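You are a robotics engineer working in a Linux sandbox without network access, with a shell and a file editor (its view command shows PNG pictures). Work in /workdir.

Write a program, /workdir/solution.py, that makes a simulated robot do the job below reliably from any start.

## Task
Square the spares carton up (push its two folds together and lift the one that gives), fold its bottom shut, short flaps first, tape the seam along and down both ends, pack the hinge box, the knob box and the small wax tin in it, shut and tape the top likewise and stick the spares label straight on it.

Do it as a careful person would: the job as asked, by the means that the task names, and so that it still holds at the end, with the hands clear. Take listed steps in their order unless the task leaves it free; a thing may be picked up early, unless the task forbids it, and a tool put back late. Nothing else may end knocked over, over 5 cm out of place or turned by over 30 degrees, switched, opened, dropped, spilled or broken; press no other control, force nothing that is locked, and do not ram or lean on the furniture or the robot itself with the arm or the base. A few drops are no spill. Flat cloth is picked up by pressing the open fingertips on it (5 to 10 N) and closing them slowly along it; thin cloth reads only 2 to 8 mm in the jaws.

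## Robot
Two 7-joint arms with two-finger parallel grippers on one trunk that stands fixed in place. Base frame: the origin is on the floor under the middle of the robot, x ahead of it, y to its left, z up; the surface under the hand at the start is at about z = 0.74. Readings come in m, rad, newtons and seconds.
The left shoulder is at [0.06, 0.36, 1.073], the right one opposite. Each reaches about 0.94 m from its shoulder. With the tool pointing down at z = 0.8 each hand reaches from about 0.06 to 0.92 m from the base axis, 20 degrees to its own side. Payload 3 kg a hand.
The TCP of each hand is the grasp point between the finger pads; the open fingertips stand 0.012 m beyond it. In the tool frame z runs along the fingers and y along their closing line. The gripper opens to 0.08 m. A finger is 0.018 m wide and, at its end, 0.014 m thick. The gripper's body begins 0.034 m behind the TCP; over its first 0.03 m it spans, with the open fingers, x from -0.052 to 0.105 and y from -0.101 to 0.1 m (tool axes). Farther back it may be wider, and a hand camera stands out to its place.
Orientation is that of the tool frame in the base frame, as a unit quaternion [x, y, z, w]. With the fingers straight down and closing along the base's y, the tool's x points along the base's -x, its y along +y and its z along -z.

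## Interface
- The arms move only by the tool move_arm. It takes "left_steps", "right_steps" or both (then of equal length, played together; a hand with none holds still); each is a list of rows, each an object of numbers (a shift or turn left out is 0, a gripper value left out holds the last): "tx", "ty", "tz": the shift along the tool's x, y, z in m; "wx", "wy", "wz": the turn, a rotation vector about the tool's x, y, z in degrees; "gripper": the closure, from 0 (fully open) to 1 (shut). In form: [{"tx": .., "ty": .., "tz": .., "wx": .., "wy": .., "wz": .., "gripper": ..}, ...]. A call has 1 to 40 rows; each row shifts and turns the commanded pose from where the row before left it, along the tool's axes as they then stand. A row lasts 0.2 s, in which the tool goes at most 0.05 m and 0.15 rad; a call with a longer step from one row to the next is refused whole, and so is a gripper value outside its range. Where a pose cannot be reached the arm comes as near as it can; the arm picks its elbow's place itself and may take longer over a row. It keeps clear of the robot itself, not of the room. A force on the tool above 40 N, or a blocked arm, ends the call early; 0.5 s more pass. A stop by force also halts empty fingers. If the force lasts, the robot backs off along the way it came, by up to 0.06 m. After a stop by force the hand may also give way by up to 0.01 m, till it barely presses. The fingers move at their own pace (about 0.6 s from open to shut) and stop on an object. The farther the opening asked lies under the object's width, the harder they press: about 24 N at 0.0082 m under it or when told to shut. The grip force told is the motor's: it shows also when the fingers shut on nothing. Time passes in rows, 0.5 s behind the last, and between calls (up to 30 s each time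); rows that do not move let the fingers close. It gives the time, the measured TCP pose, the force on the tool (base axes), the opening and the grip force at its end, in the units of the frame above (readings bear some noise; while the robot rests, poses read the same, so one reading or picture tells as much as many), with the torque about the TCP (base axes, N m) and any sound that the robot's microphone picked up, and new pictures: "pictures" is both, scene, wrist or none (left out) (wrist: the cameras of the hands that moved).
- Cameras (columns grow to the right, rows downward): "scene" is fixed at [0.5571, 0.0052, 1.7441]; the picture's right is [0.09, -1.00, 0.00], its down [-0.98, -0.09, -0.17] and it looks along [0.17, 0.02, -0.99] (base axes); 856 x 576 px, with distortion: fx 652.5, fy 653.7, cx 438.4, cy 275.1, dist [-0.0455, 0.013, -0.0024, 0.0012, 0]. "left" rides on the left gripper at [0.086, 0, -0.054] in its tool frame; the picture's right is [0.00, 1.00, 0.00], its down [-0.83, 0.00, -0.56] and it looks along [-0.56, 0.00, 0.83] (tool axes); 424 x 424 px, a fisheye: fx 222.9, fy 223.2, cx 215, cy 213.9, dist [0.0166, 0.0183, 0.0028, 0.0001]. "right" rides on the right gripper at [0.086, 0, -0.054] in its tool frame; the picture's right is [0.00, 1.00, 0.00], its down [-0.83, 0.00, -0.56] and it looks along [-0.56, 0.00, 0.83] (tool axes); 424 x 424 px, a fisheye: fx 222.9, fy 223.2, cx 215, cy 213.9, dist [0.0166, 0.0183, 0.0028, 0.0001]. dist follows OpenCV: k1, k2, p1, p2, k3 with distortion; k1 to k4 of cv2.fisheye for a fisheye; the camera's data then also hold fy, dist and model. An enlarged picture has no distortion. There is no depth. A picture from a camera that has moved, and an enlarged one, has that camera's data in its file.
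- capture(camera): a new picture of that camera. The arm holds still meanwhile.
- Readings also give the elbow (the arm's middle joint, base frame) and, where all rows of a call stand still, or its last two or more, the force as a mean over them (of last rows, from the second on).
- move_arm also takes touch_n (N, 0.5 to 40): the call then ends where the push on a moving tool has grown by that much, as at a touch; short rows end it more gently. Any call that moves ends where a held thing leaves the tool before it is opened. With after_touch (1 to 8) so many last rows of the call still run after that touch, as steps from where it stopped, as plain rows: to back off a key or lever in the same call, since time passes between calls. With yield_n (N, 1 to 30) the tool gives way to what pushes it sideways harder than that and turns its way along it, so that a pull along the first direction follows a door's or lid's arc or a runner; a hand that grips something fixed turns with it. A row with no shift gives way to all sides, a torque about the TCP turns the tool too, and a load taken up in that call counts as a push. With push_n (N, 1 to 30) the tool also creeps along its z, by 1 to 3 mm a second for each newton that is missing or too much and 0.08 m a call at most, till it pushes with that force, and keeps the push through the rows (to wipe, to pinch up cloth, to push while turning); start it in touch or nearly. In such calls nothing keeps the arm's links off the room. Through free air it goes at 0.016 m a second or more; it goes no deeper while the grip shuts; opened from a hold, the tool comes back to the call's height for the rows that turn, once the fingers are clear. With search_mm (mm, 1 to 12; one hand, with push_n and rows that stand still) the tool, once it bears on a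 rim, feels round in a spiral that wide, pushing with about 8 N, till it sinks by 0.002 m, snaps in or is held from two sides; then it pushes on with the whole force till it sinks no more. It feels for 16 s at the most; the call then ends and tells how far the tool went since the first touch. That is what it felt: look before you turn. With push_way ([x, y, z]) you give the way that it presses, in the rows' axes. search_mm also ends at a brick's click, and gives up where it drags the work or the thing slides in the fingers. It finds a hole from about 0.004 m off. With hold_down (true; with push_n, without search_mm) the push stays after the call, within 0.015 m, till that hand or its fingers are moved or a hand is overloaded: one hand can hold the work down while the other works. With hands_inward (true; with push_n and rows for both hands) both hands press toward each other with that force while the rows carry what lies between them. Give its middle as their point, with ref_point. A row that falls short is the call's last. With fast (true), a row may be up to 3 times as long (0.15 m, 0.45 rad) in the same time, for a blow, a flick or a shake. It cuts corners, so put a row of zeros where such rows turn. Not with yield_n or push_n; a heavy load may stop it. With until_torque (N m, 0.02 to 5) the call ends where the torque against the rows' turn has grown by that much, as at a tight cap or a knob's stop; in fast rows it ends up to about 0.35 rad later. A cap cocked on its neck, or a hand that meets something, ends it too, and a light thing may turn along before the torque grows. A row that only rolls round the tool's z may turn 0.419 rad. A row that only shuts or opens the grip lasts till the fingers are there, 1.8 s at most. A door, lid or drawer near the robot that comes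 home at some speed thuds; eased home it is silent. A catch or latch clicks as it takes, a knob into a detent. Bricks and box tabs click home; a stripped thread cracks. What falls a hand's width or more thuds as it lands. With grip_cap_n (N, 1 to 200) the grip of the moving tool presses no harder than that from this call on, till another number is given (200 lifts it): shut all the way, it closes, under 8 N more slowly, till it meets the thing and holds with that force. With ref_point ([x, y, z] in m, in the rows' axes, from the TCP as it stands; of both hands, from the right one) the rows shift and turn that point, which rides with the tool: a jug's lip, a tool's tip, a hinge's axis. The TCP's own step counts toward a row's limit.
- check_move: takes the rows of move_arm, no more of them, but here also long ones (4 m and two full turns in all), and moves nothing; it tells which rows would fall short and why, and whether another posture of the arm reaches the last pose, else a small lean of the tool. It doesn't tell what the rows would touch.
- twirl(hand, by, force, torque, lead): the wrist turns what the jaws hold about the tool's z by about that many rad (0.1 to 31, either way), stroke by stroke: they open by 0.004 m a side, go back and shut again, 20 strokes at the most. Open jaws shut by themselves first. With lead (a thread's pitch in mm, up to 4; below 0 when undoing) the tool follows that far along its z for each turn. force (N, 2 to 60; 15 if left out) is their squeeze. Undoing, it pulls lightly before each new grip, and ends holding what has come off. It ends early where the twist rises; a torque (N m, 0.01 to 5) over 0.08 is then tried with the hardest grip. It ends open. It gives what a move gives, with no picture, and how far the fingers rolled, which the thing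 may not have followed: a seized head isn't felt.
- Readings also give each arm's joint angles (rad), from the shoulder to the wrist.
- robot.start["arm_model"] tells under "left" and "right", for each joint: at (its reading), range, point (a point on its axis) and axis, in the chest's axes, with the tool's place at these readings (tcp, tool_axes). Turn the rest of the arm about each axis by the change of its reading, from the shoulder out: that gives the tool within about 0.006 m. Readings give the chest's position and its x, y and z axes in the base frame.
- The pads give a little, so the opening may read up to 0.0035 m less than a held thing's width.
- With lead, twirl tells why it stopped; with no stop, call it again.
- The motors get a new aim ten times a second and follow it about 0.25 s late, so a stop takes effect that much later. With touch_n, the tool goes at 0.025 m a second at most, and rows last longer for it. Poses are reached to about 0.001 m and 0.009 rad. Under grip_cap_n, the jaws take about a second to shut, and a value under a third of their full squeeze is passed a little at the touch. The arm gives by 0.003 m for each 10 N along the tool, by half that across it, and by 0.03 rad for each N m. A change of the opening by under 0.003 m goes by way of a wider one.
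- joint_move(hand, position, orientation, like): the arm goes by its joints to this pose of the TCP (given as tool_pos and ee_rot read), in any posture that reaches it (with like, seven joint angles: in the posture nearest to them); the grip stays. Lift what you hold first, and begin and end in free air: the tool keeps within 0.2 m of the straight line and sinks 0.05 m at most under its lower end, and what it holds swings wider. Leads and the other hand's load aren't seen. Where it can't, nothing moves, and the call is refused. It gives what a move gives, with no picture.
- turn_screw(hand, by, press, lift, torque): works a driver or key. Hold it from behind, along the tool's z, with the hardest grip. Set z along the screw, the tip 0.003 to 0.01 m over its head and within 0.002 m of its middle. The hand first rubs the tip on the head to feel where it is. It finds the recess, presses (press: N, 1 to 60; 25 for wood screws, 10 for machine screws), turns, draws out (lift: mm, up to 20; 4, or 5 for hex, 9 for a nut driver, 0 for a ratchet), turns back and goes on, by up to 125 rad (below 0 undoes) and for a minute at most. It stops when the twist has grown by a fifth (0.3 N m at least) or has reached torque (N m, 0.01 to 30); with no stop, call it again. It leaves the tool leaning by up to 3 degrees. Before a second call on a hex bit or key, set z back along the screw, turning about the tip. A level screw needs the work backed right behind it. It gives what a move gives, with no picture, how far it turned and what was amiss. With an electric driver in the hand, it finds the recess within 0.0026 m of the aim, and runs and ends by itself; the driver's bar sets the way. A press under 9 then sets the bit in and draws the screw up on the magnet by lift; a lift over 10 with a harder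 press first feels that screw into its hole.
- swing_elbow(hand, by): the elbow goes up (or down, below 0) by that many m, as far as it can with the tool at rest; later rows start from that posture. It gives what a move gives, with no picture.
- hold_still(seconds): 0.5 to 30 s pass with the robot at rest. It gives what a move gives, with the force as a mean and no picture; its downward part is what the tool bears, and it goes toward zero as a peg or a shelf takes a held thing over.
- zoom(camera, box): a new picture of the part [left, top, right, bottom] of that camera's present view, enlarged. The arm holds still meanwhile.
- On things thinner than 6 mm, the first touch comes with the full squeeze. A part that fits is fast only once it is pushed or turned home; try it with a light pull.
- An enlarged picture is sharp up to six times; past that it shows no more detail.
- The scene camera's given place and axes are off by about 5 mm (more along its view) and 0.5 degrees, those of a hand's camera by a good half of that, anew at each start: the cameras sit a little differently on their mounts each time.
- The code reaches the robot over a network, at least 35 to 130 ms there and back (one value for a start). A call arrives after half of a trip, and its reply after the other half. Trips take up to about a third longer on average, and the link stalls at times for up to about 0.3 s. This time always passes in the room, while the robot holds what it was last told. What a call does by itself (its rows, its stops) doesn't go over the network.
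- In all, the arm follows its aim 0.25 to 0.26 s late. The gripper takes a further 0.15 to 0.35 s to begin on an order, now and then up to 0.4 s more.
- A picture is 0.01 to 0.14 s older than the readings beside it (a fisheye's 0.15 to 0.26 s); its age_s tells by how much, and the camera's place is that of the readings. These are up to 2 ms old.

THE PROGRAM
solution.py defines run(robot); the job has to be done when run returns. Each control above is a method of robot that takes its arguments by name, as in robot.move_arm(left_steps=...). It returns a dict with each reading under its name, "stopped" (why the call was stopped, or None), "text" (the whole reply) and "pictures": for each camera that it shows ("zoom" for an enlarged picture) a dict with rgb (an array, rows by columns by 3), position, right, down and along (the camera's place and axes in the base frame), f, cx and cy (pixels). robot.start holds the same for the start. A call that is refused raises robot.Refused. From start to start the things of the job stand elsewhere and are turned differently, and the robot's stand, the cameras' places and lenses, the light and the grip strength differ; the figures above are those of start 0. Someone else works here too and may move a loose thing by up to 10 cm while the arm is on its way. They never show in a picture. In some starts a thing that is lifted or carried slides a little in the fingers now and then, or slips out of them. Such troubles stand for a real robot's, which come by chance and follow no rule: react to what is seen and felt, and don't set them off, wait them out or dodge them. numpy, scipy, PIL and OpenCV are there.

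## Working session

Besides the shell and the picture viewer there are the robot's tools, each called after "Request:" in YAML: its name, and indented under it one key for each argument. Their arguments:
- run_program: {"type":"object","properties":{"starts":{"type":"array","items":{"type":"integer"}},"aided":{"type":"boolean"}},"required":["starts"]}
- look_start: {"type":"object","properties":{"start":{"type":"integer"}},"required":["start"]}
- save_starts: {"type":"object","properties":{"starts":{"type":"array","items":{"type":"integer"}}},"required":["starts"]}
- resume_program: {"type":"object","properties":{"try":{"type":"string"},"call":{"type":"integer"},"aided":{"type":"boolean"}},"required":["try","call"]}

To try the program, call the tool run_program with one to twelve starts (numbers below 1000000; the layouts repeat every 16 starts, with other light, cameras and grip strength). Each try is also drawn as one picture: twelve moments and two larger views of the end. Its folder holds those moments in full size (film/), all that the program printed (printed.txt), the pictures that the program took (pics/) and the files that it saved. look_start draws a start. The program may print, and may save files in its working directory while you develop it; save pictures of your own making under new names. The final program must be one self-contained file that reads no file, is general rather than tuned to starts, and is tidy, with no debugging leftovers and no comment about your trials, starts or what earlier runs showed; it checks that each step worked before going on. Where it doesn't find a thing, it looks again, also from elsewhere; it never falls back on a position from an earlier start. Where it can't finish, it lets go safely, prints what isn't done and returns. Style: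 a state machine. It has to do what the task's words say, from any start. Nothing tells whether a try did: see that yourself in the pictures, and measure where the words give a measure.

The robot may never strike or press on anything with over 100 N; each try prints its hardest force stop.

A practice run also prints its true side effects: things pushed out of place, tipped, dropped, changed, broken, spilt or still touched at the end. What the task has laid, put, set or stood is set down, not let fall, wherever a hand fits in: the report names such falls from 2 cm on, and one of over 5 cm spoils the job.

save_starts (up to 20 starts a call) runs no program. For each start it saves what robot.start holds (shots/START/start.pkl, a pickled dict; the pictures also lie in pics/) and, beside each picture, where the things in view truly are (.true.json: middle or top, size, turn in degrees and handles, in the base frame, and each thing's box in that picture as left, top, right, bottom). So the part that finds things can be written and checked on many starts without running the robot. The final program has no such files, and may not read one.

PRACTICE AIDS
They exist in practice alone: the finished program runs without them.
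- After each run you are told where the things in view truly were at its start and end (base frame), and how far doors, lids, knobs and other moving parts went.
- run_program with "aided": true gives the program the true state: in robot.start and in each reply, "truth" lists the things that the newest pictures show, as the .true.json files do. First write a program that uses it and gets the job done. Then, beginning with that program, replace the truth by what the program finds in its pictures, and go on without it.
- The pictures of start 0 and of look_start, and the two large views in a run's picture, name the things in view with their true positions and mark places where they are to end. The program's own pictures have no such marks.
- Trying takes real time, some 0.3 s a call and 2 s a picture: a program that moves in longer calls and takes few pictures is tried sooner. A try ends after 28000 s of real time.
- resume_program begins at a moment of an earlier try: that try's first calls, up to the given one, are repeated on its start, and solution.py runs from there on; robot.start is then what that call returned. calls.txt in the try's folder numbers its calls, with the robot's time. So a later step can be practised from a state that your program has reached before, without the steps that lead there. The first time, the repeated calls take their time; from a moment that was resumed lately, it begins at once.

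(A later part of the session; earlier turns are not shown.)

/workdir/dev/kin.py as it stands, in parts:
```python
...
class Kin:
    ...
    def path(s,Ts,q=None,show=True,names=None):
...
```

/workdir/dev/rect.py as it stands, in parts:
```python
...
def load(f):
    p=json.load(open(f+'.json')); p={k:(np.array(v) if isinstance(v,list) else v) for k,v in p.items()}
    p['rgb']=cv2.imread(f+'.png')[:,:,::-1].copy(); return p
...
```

View /workdir/pics/m.png

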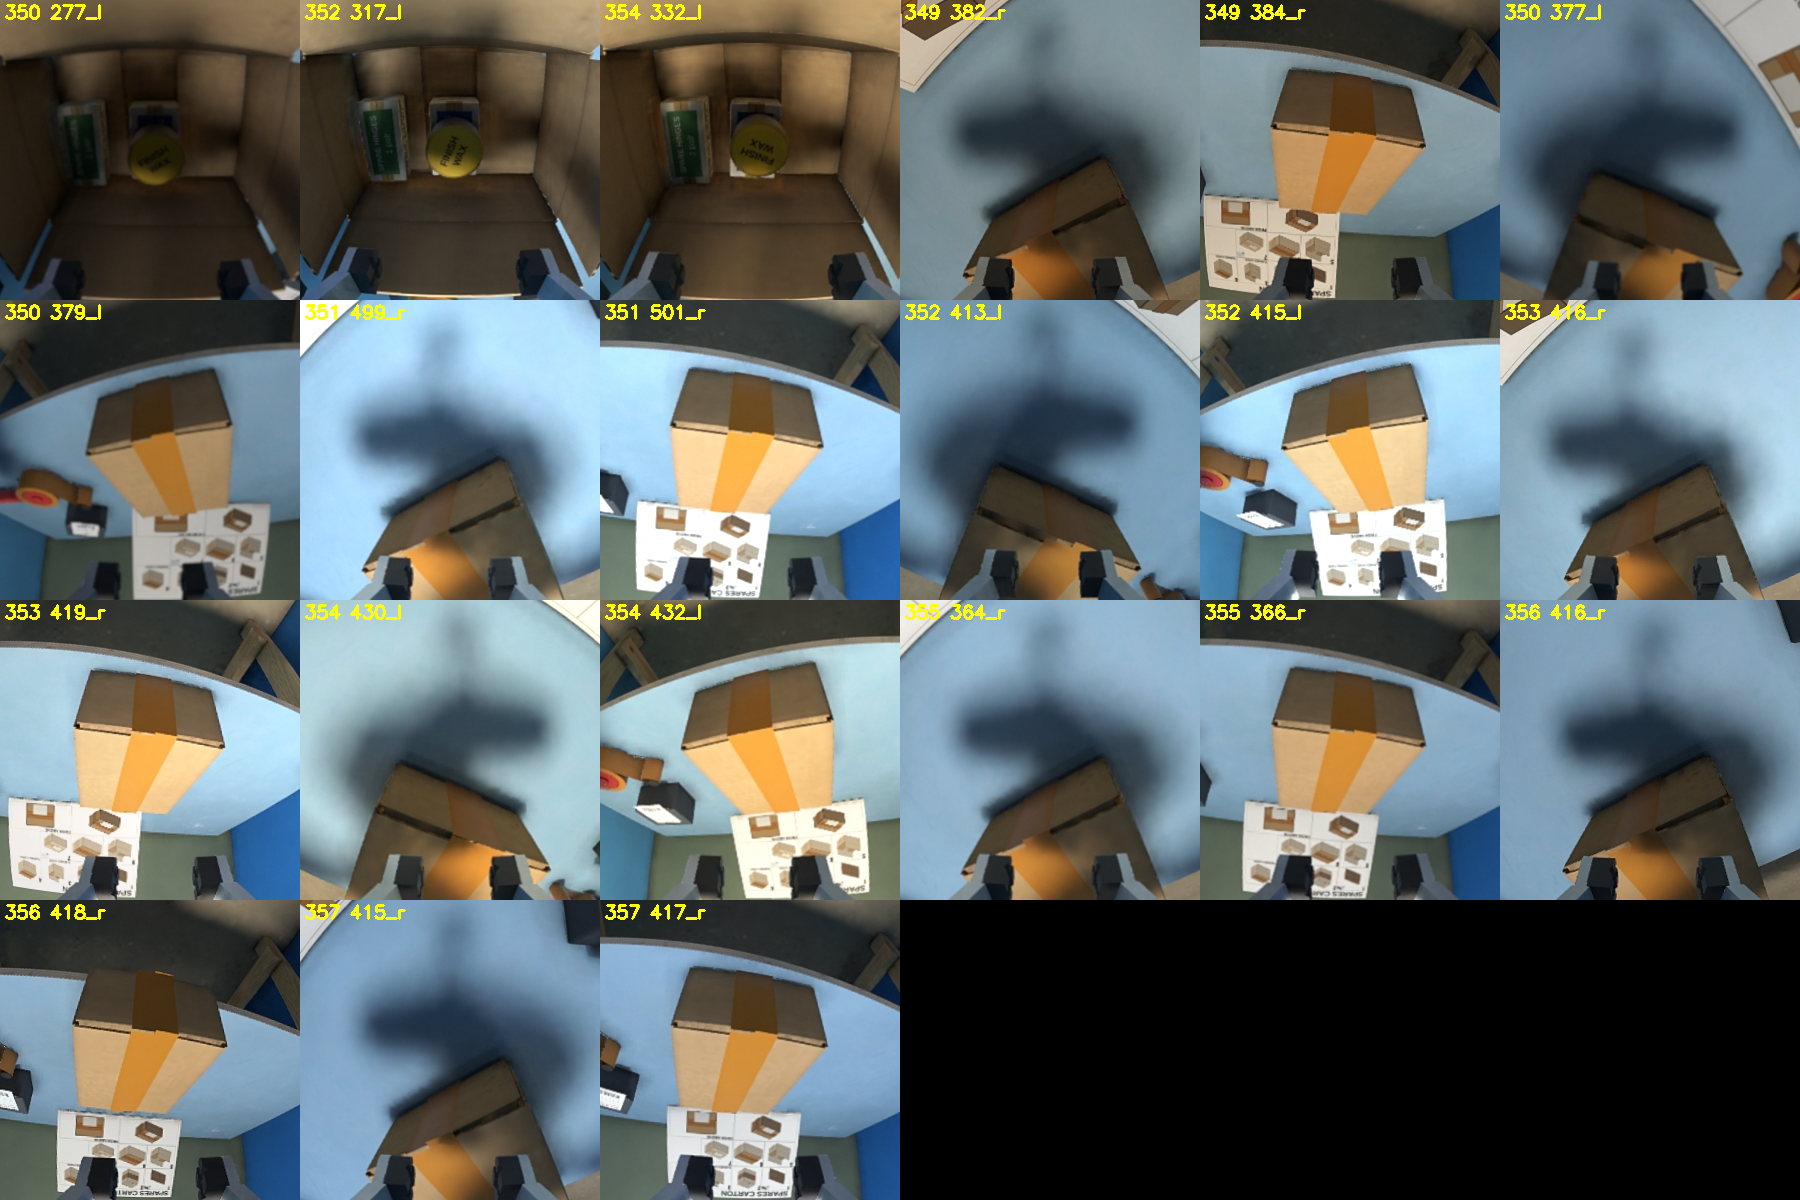

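Request:
run_program:
  starts: [348,358,359,360]

```text
start 348: the program ran to its end; ended at 991 s after 441 calls; force stops 0; side effects: none; picture: runs/077_start348/film.png
truly, at the start (base frame, m): spares carton middle [0.7, 0.1, 0.742], turned -90.0 degrees; hinge box middle [0.693, 0.389, 0.755], turned 103.0 degrees; spares carton inside top [0.655, 0.1, 0.823], turned -90.0 degrees; knob box middle [0.89, 0.248, 0.758], turned -3.0 degrees; small wax tin middle [0.846, 0.375, 0.757], turned -157.0 degrees; spares label middle [0.815, -0.3, 0.815], turned -90.0 degrees; spares carton left bottom flap middle [0.613, 0.13, 0.748], turned to 0.0 degrees (shut 90.0, open 0.0); spares carton front bottom flap middle [0.609, 0.1, 0.742], turned to 0.0 degrees (shut 90.0, open 0.0); spares carton left wall middle [0.7, 0.13, 0.748], turned to 2.0 degrees (shut 90.0, open 0.0); spares carton left top flap middle [0.787, 0.13, 0.748], turned to 0.0 degrees (shut 90.0, open 0.0); spares carton back bottom flap middle [0.609, -0.06, 0.751], turned to 0.0 degrees (shut 90.0, open 0.0); spares carton front top flap middle [0.791, 0.1, 0.742], turned to 0.0 degrees (shut 90.0, open 0.0); spares carton right bottom flap middle [0.613, -0.09, 0.745], turned to -0.0 degrees (shut 90.0, open 0.0); spares carton back wall middle [0.7, -0.06, 0.751], turned to 178.0 degrees (shut 90.0, open 0.0); spares carton right wall middle [0.7, -0.09, 0.745], turned to 2.0 degrees (shut 90.0, open 0.0)
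truly, at the end (base frame, m): spares carton middle [0.647, -0.08, 0.792], turned -180.0 degrees; spares label middle [0.647, -0.039, 0.845], turned -90.0 degrees; red tape gun middle [0.631, -0.368, 0.769], turned 85.0 degrees; spares carton front top flap middle [0.647, -0.04, 0.843], turned to 90.2 degrees (shut 90.0, open 0.0); spares carton right top flap middle [0.572, 0.003, 0.839], turned to 89.9 degrees (shut 90.0, open 0.0); spares carton right wall middle [0.532, 0.001, 0.792], turned to 87.6 degrees (shut 90.0, open 0.0); spares carton back top flap middle [0.64, 0.042, 0.843], turned to 90.0 degrees (shut 90.0, open 0.0); spares carton back wall middle [0.64, 0.083, 0.792], turned to 92.4 degrees (shut 90.0, open 0.0); label feeder middle [0.841, -0.3, 0.777], turned -90.0 degrees
truly, parts that move: spares carton left bottom flap turns from 90 (shut) to 0 (open) degrees: 0 at the start, 0 to 125.6 on the way, 89.7 at the end; spares carton front bottom flap turns from 90 (shut) to 0 (open) degrees: 0 at the start, -9.3 to 90.3 on the way, 90 at the end; spares carton left wall turns from 90 (shut) to 0 (open) degrees: 2 at the start, 2 to 135 on the way, 87.6 at the end; spares carton left top flap turns from 90 (shut) to 0 (open) degrees: 0 at the start, -1 to 126.1 on the way, 89.9 at the end; spares carton back bottom flap turns from 90 (shut) to 0 (open) degrees: 0 at the start, -61.9 to 90.3 on the way, 90 at the end; spares carton front top flap turns from 90 (shut) to 0 (open) degrees: 0 at the start, -10.6 to 90.3 on the way, 90.2 at the end; spares carton right bottom flap turns from 90 (shut) to 0 (open) degrees: -0 at the start, -0 to 126.1 on the way, 89.7 at the end; spares carton back wall turns from 90 (shut) to 0 (open) degrees: 178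 at the start, 45 to 178 on the way, 92.4 at the end
clear_space: the arm stopped in row 7 (left hand): the held thing left the tool; the commanded pose is now the measured one
clear_space: the arm stopped in row 8 (left hand): the held thing left the tool; the commanded pose is now the measured one
pack: the arm stopped in row 8 (left hand): the held thing left the tool; the commanded pose is now the measured one
pack: the arm stopped in row 7 (left hand): the held thing left the tool; the commanded pose is now the measured one
The carton is packed, shut and labelled.

start 358: the program ran to its end; ended at 1018 s after 431 calls; force stops 0; side effects: none; picture: runs/077_start358/film.png
truly, at the start (base frame, m): hinge box middle [0.748, 0.357, 0.755], turned 94.0 degrees; spares carton inside top [0.681, 0.062, 0.823], turned -103.0 degrees; knob box middle [0.737, 0.23, 0.758], turned -12.0 degrees; small wax tin middle [0.896, 0.216, 0.757], turned 48.0 degrees; spares label middle [0.913, -0.335, 0.815], turned -75.0 degrees; spares carton left bottom flap middle [0.646, 0.101, 0.748], turned to 0.0 degrees (shut 90.0, open 0.0); spares carton back bottom flap middle [0.598, -0.083, 0.751], turned to 0.0 degrees (shut 90.0, open 0.0); spares carton right bottom flap middle [0.595, -0.113, 0.745], turned to -0.0 degrees (shut 90.0, open 0.0); spares carton front bottom flap middle [0.636, 0.073, 0.742], turned to 0.0 degrees (shut 90.0, open 0.0); spares carton left wall middle [0.731, 0.081, 0.748], turned to 2.0 degrees (shut 90.0, open 0.0); spares carton back wall middle [0.687, -0.104, 0.751], turned to 178.0 degrees (shut 90.0, open 0.0); spares carton right wall middle [0.68, -0.133, 0.745], turned to 2.0 degrees (shut 90.0, open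 0.0); spares carton left top flap middle [0.816, 0.06, 0.748], turned to 0.0 degrees (shut 90.0, open 0.0); spares carton right top flap middle [0.765, -0.154, 0.745], turned to -0.0 degrees (shut 90.0, open 0.0); spares carton back top flap middle [0.776, -0.125, 0.751], turned to 0.0 degrees (shut 90.0, open 0.0); spares carton front top flap middle [0.813, 0.03, 0.742], turned to 0.0 degrees (shut 90.0, open 0.0)
truly, at the end (base frame, m): spares carton middle [0.642, -0.084, 0.792], turned 180.0 degrees; spares label middle [0.638, -0.042, 0.845], turned -91.0 degrees; spares carton front top flap middle [0.642, -0.043, 0.843], turned to 90.2 degrees (shut 90.0, open 0.0); red tape gun middle [0.749, -0.384, 0.769], turned 85.0 degrees; spares carton right top flap middle [0.568, 0.0, 0.839], turned to 89.9 degrees (shut 90.0, open 0.0); spares carton back top flap middle [0.636, 0.039, 0.843], turned to 90.1 degrees (shut 90.0, open 0.0); spares carton left top flap middle [0.71, -0.004, 0.839], turned to 89.9 degrees (shut 90.0, open 0.0); spares carton back wall middle [0.636, 0.08, 0.792], turned to 92.4 degrees (shut 90.0, open 0.0); spares carton right wall middle [0.527, -0.001, 0.792], turned to 87.6 degrees (shut 90.0, open 0.0); spares carton front bottom flap middle [0.642, -0.043, 0.742], turned to 90.0 degrees (shut 90.0, open 0.0)
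truly, parts that move: spares carton left bottom flap turns from 90 (shut) to 0 (open) degrees: 0 at the start, 0 to 123.6 on the way, 89.7 at the end; spares carton back bottom flap turns from 90 (shut) to 0 (open) degrees: 0 at the start, -62.2 to 90.3 on the way, 90 at the end; spares carton right bottom flap turns from 90 (shut) to 0 (open) degrees: -0 at the start, -0 to 123.2 on the way, 89.7 at the end; spares carton front bottom flap turns from 90 (shut) to 0 (open) degrees: 0 at the start, -8.5 to 90.3 on the way, 90 at the end; spares carton left wall turns from 90 (shut) to 0 (open) degrees: 2 at the start, 2 to 135 on the way, 87.6 at the end; spares carton back wall turns from 90 (shut) to 0 (open) degrees: 178 at the start, 45 to 178 on the way, 92.4 at the end; spares carton right wall turns from 90 (shut) to 0 (open) degrees: 2 at the start, 2 to 135 on the way, 87.6 at the end; spares carton left top flap turns from 90 (shut) to 0 (open) degrees: 0 at the start, -1.4 to 129 on the way, 89.9 at the end
check_tape: the arm stopped in row 1 (right hand): the held thing left the tool; the commanded pose is now the measured one
The carton is packed, shut and labelled.

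start 359: the program ran to its end; ended at 837 s after 357 calls; force stops 0; side effects: none; picture: runs/077_start359/film.png
truly, at the start (base frame, m): spares carton middle [0.674, 0.093, 0.742], turned -84.0 degrees; hinge box middle [0.602, 0.423, 0.755], turned -70.0 degrees; spares carton inside top [0.629, 0.088, 0.823], turned -84.0 degrees; knob box middle [0.7, 0.307, 0.758], turned -149.0 degrees; small wax tin middle [0.777, 0.436, 0.757], turned -105.0 degrees; spares label middle [0.825, -0.278, 0.815], turned -61.0 degrees; spares carton back wall middle [0.692, -0.066, 0.751], turned to 178.0 degrees (shut 90.0, open 0.0); spares carton back bottom flap middle [0.601, -0.076, 0.751], turned to 0.0 degrees (shut 90.0, open 0.0); spares carton back top flap middle [0.782, -0.056, 0.751], turned to 0.0 degrees (shut 90.0, open 0.0); red tape gun middle [0.612, -0.344, 0.769], turned 82.0 degrees; label feeder middle [0.847, -0.265, 0.777], turned -61.0 degrees; spares carton front bottom flap middle [0.583, 0.083, 0.742], turned to 0.0 degrees (shut 90.0, open 0.0); spares carton left wall middle [0.67, 0.123, 0.748], turned to 2.0 degrees (shut 90.0, open 0.0); spares carton left bottom flap middle [0.583, 0.113, 0.748], turned to 0.0 degrees (shut 90.0, open 0.0); spares carton front top flap middle [0.764, 0.103, 0.742], turned to 0.0 degrees (shut 90.0, open 0.0); spares carton left top flap middle [0.757, 0.132, 0.748], turned to 0.0 degrees (shut 90.0, open 0.0)
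truly, at the end (base frame, m): spares carton middle [0.645, -0.057, 0.792], turned -180.0 degrees; spares label middle [0.635, -0.016, 0.845], turned -89.0 degrees; red tape gun middle [0.607, -0.344, 0.769], turned 85.0 degrees; spares carton front top flap middle [0.644, -0.016, 0.843], turned to 90.2 degrees (shut 90.0, open 0.0); spares carton right top flap middle [0.57, 0.026, 0.839], turned to 89.9 degrees (shut 90.0, open 0.0); spares carton right wall middle [0.529, 0.025, 0.792], turned to 87.6 degrees (shut 90.0, open 0.0); spares carton back top flap middle [0.637, 0.066, 0.843], turned to 90.0 degrees (shut 90.0, open 0.0); spares carton back wall middle [0.637, 0.107, 0.792], turned to 92.4 degrees (shut 90.0, open 0.0); label feeder middle [0.847, -0.265, 0.777], turned -61.0 degrees
truly, parts that move: spares carton back wall turns from 90 (shut) to 0 (open) degrees: 178 at the start, 45 to 178 on the way, 92.4 at the end; spares carton back bottom flap turns from 90 (shut) to 0 (open) degrees: 0 at the start, -62 to 90.3 on the way, 90 at the end; spares carton back top flap turns from 90 (shut) to 0 (open) degrees: 0 at the start, -62 to 90.3 on the way, 90 at the end; spares carton front bottom flap turns from 90 (shut) to 0 (open) degrees: 0 at the start, -9.2 to 90.3 on the way, 90 at the end; spares carton left wall turns from 90 (shut) to 0 (open) degrees: 2 at the start, 2 to 135 on the way, 87.6 at the end; spares carton left bottom flap turns from 90 (shut) to 0 (open) degrees: 0 at the start, 0 to 125.6 on the way, 89.7 at the end; spares carton front top flap turns from 90 (shut) to 0 (open) degrees: 0 at the start, -9.6 to 90.3 on the way, 90.2 at the end; spares carton left top flap turns from 90 (shut) to 0 (open) degrees: 0 at the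 start, -0.7 to 126.8 on the way, 89.9 at the end
The carton is packed, shut and labelled.

start 360: the program ran to its end; ended at 894 s after 389 calls; force stops 0; side effects: none; picture: runs/077_start360/film.png
truly, at the start (base frame, m): spares carton middle [0.732, -0.072, 0.742], turned -94.0 degrees; hinge box middle [0.777, 0.135, 0.755], turned 109.0 degrees; spares carton inside top [0.688, -0.069, 0.823], turned -94.0 degrees; knob box middle [0.681, 0.134, 0.758], turned 74.0 degrees; small wax tin middle [0.581, 0.279, 0.757], turned 45.0 degrees; spares label middle [0.874, -0.389, 0.815], turned -94.0 degrees; spares carton right bottom flap middle [0.631, -0.255, 0.745], turned to -0.0 degrees (shut 90.0, open 0.0); spares carton back bottom flap middle [0.629, -0.225, 0.751], turned to 0.0 degrees (shut 90.0, open 0.0); spares carton right wall middle [0.718, -0.262, 0.745], turned to 2.0 degrees (shut 90.0, open 0.0); spares carton back wall middle [0.72, -0.231, 0.751], turned to 178.0 degrees (shut 90.0, open 0.0); spares carton right top flap middle [0.805, -0.268, 0.745], turned to -0.0 degrees (shut 90.0, open 0.0); spares carton back top flap middle [0.812, -0.238, 0.751], turned to 0.0 degrees (shut 90.0, open 0.0); red tape gun middle [0.707, -0.57, 0.769], turned 98.0 degrees; spares carton front bottom flap middle [0.641, -0.065, 0.742], turned to 0.0 degrees (shut 90.0, open 0.0); label feeder middle [0.9, -0.391, 0.777], turned -94.0 degrees; spares carton left bottom flap middle [0.647, -0.035, 0.748], turned to 0.0 degrees (shut 90.0, open 0.0)
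truly, at the end (base frame, m): spares carton middle [0.644, -0.133, 0.792], turned 180.0 degrees; spares label middle [0.639, -0.093, 0.845], turned -92.0 degrees; spares carton front top flap middle [0.644, -0.092, 0.843], turned to 90.2 degrees (shut 90.0, open 0.0); spares carton back top flap middle [0.638, -0.01, 0.843], turned to 90.1 degrees (shut 90.0, open 0.0); red tape gun middle [0.71, -0.573, 0.769], turned 98.0 degrees; spares carton back wall middle [0.638, 0.031, 0.792], turned to 92.4 degrees (shut 90.0, open 0.0); spares carton right top flap middle [0.57, -0.049, 0.839], turned to 89.9 degrees (shut 90.0, open 0.0)
truly, parts that move: spares carton right bottom flap turns from 90 (shut) to 0 (open) degrees: -0 at the start, -0 to 127.9 on the way, 89.7 at the end; spares carton back bottom flap turns from 90 (shut) to 0 (open) degrees: 0 at the start, -61.6 to 90.3 on the way, 90 at the end; spares carton right wall turns from 90 (shut) to 0 (open) degrees: 2 at the start, 2 to 135 on the way, 87.6 at the end; spares carton back wall turns from 90 (shut) to 0 (open) degrees: 178 at the start, 45 to 178 on the way, 92.4 at the end; spares carton right top flap turns from 90 (shut) to 0 (open) degrees: -0 at the start, -0 to 127.1 on the way, 89.9 at the end; spares carton back top flap turns from 90 (shut) to 0 (open) degrees: 0 at the start, -61 to 90.3 on the way, 90.1 at the end; spares carton front bottom flap turns from 90 (shut) to 0 (open) degrees: 0 at the start, -9 to 90.3 on the way, 90 at the end; spares carton left bottom flap turns from 90 (shut) to 0 (open) degrees: 0 at the start, 0 to 126.8 on the way, 89.7 at the end
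fetch_label: the arm stopped in row 6 (right hand): the held thing left the tool; the commanded pose is now the measured one
The carton is packed, shut and labelled.
```

```bash
cd /workdir; cat > /tmp/v.py <<'EOF'
import glob,os,cv2,numpy as np
rows=[]
def cut(f,t,box=(20,320,62,362)):
    im=cv2.resize(cv2.imread(f)[box[0]:box[1],box[2]:box[3]],(300,300),interpolation=cv2.INTER_CUBIC); cv2.putText(im,t+' '+os.path.basename(f)[:5],(4,18),0,.6,(0,255,255),2); return im
for s in (348,358,359,360):
    fs=sorted(glob.glob(f'/workdir/runs/077_start{s}/pics/*t.png')); one=[f for f in fs if len(glob.glob(f[:f.rfind('_')]+'_*.png'))==1]
    n=lambda f:int(os.path.basename(f)[:3])
    print(s,[os.path.basename(f)[:5] for f in one[-14:]],n(fs[-1]))
    ins=[f for f in one if 'left' in f and n(f)<n(fs[-1])-110][-1]
    rows.append(np.hstack([cut(ins,str(s))]+[cut(f,str(s)) for f in one[-5:]]+[cut(fs[-1],str(s),(20,220,115,315))]))
cv2.imwrite('/workdir/pics/m.png',np.vstack(rows))
EOF
python3 /tmp/v.py; cmp solution.py runs/077_start360/solution.py && echo same; awk 'length>120' solution.py; grep -n "open(\|truth\|imwrite\|_log\|pickle" solution.py; grep -n "^import\|^from" solution.py; grep -n "#" solution.py | cut -c1-150; python3 - <<'EOF'
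import glob,json
for f in glob.glob('/workdir/shots/6/**/*.true.json',recursive=True):
    d=json.load(open(f)); d=d if isinstance(d,list) else d.get('things',[])
    print([ (t.get('name'),t.get('middle'),t.get('turn')) for t in d if 'gun' in t.get('name','')])
EOF
```

```text
348 ['288_l', '294_l', '306_l', '313_l', '318_l', '331_l', '336_l', '349_l', '405_r', '413_r', '446_r', '448_r', '454_r', '463_r'] 495
358 ['278_l', '290_l', '299_l', '305_l', '316_l', '323_l', '336_l', '392_r', '400_r', '433_r', '435_r', '440_r', '442_r', '452_r'] 485
359 ['173_l', '198_l', '210_l', '220_l', '225_l', '238_l', '243_l', '256_l', '313_r', '322_r', '355_l', '357_l', '363_r', '373_r'] 406
360 ['226_l', '235_l', '241_l', '254_l', '260_l', '273_l', '329_r', '338_r', '371_r', '373_r', '378_r', '396_r', '398_r', '407_r'] 441
same
6:from collections import Counter
7:from contextlib import suppress
8:from dataclasses import dataclass, replace
9:from functools import partial
10:from itertools import product
12:import cv2
13:import numpy as np
14:from scipy.spatial.transform import Rotation
20:# The hand, in its tool frame.
26:GIVE = 0.0005  # metres by which the arm gives way for each newton
33:# ---------------------------------------------------------------------------------------------- poses
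115:# ----------------------------------------------------------------------------------------------- arms
285:# ---------------------------------------------------------------------------------------------- sight
287:# Each colour has a measure of the logarithms of red, green and blue, about 1 on it and 0 around it, that tells
288:# it apart in any light, and weights for the plain values, which put its edges in the right place.
577:# The opened carton: inside half sizes, board and flaps. Its frame has x along the seam and the front wall at -y.
675:# ------------------------------------------------------------------------------- hand poses for the work
773:# -------------------------------------------------------------------------------------------- the job
819:        except Exception as setback:  # Whatever went wrong, the hands have to let go safely.
867:    # Looking.
930:            # Shut and bottom up, it has the outline of an open one that is upright: the tape tells them apart.
950:    # Handling loose things.
1074:    # The states.
1351:        with suppress(Setback):  # Leaving the corner can feel to the robot like losing a load.
[('red tape gun', None, None)]
[('red tape gun', None, None)]
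[('red tape gun', None, None)]
```

View /workdir/pics/m.png

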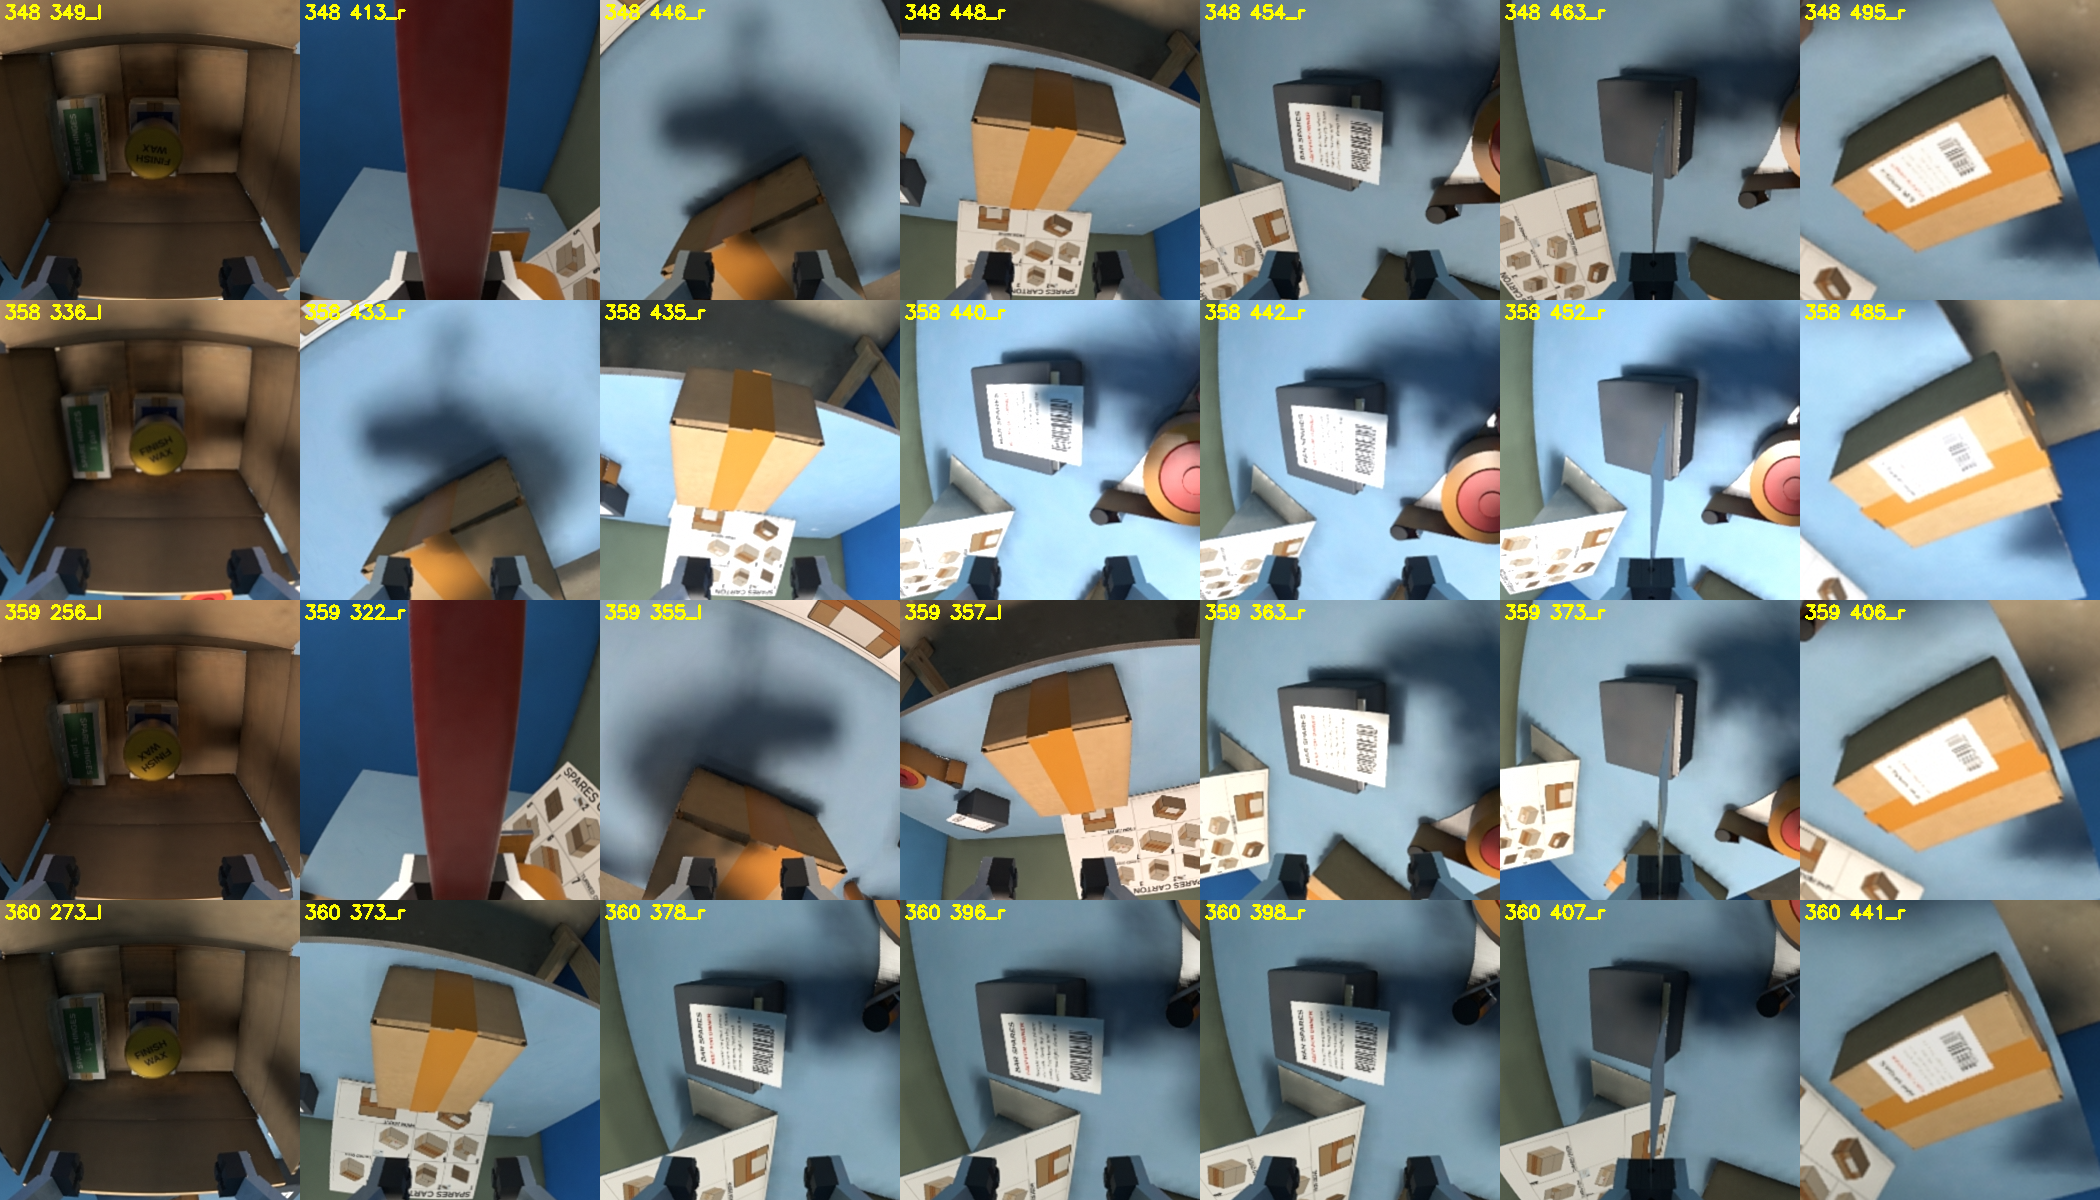

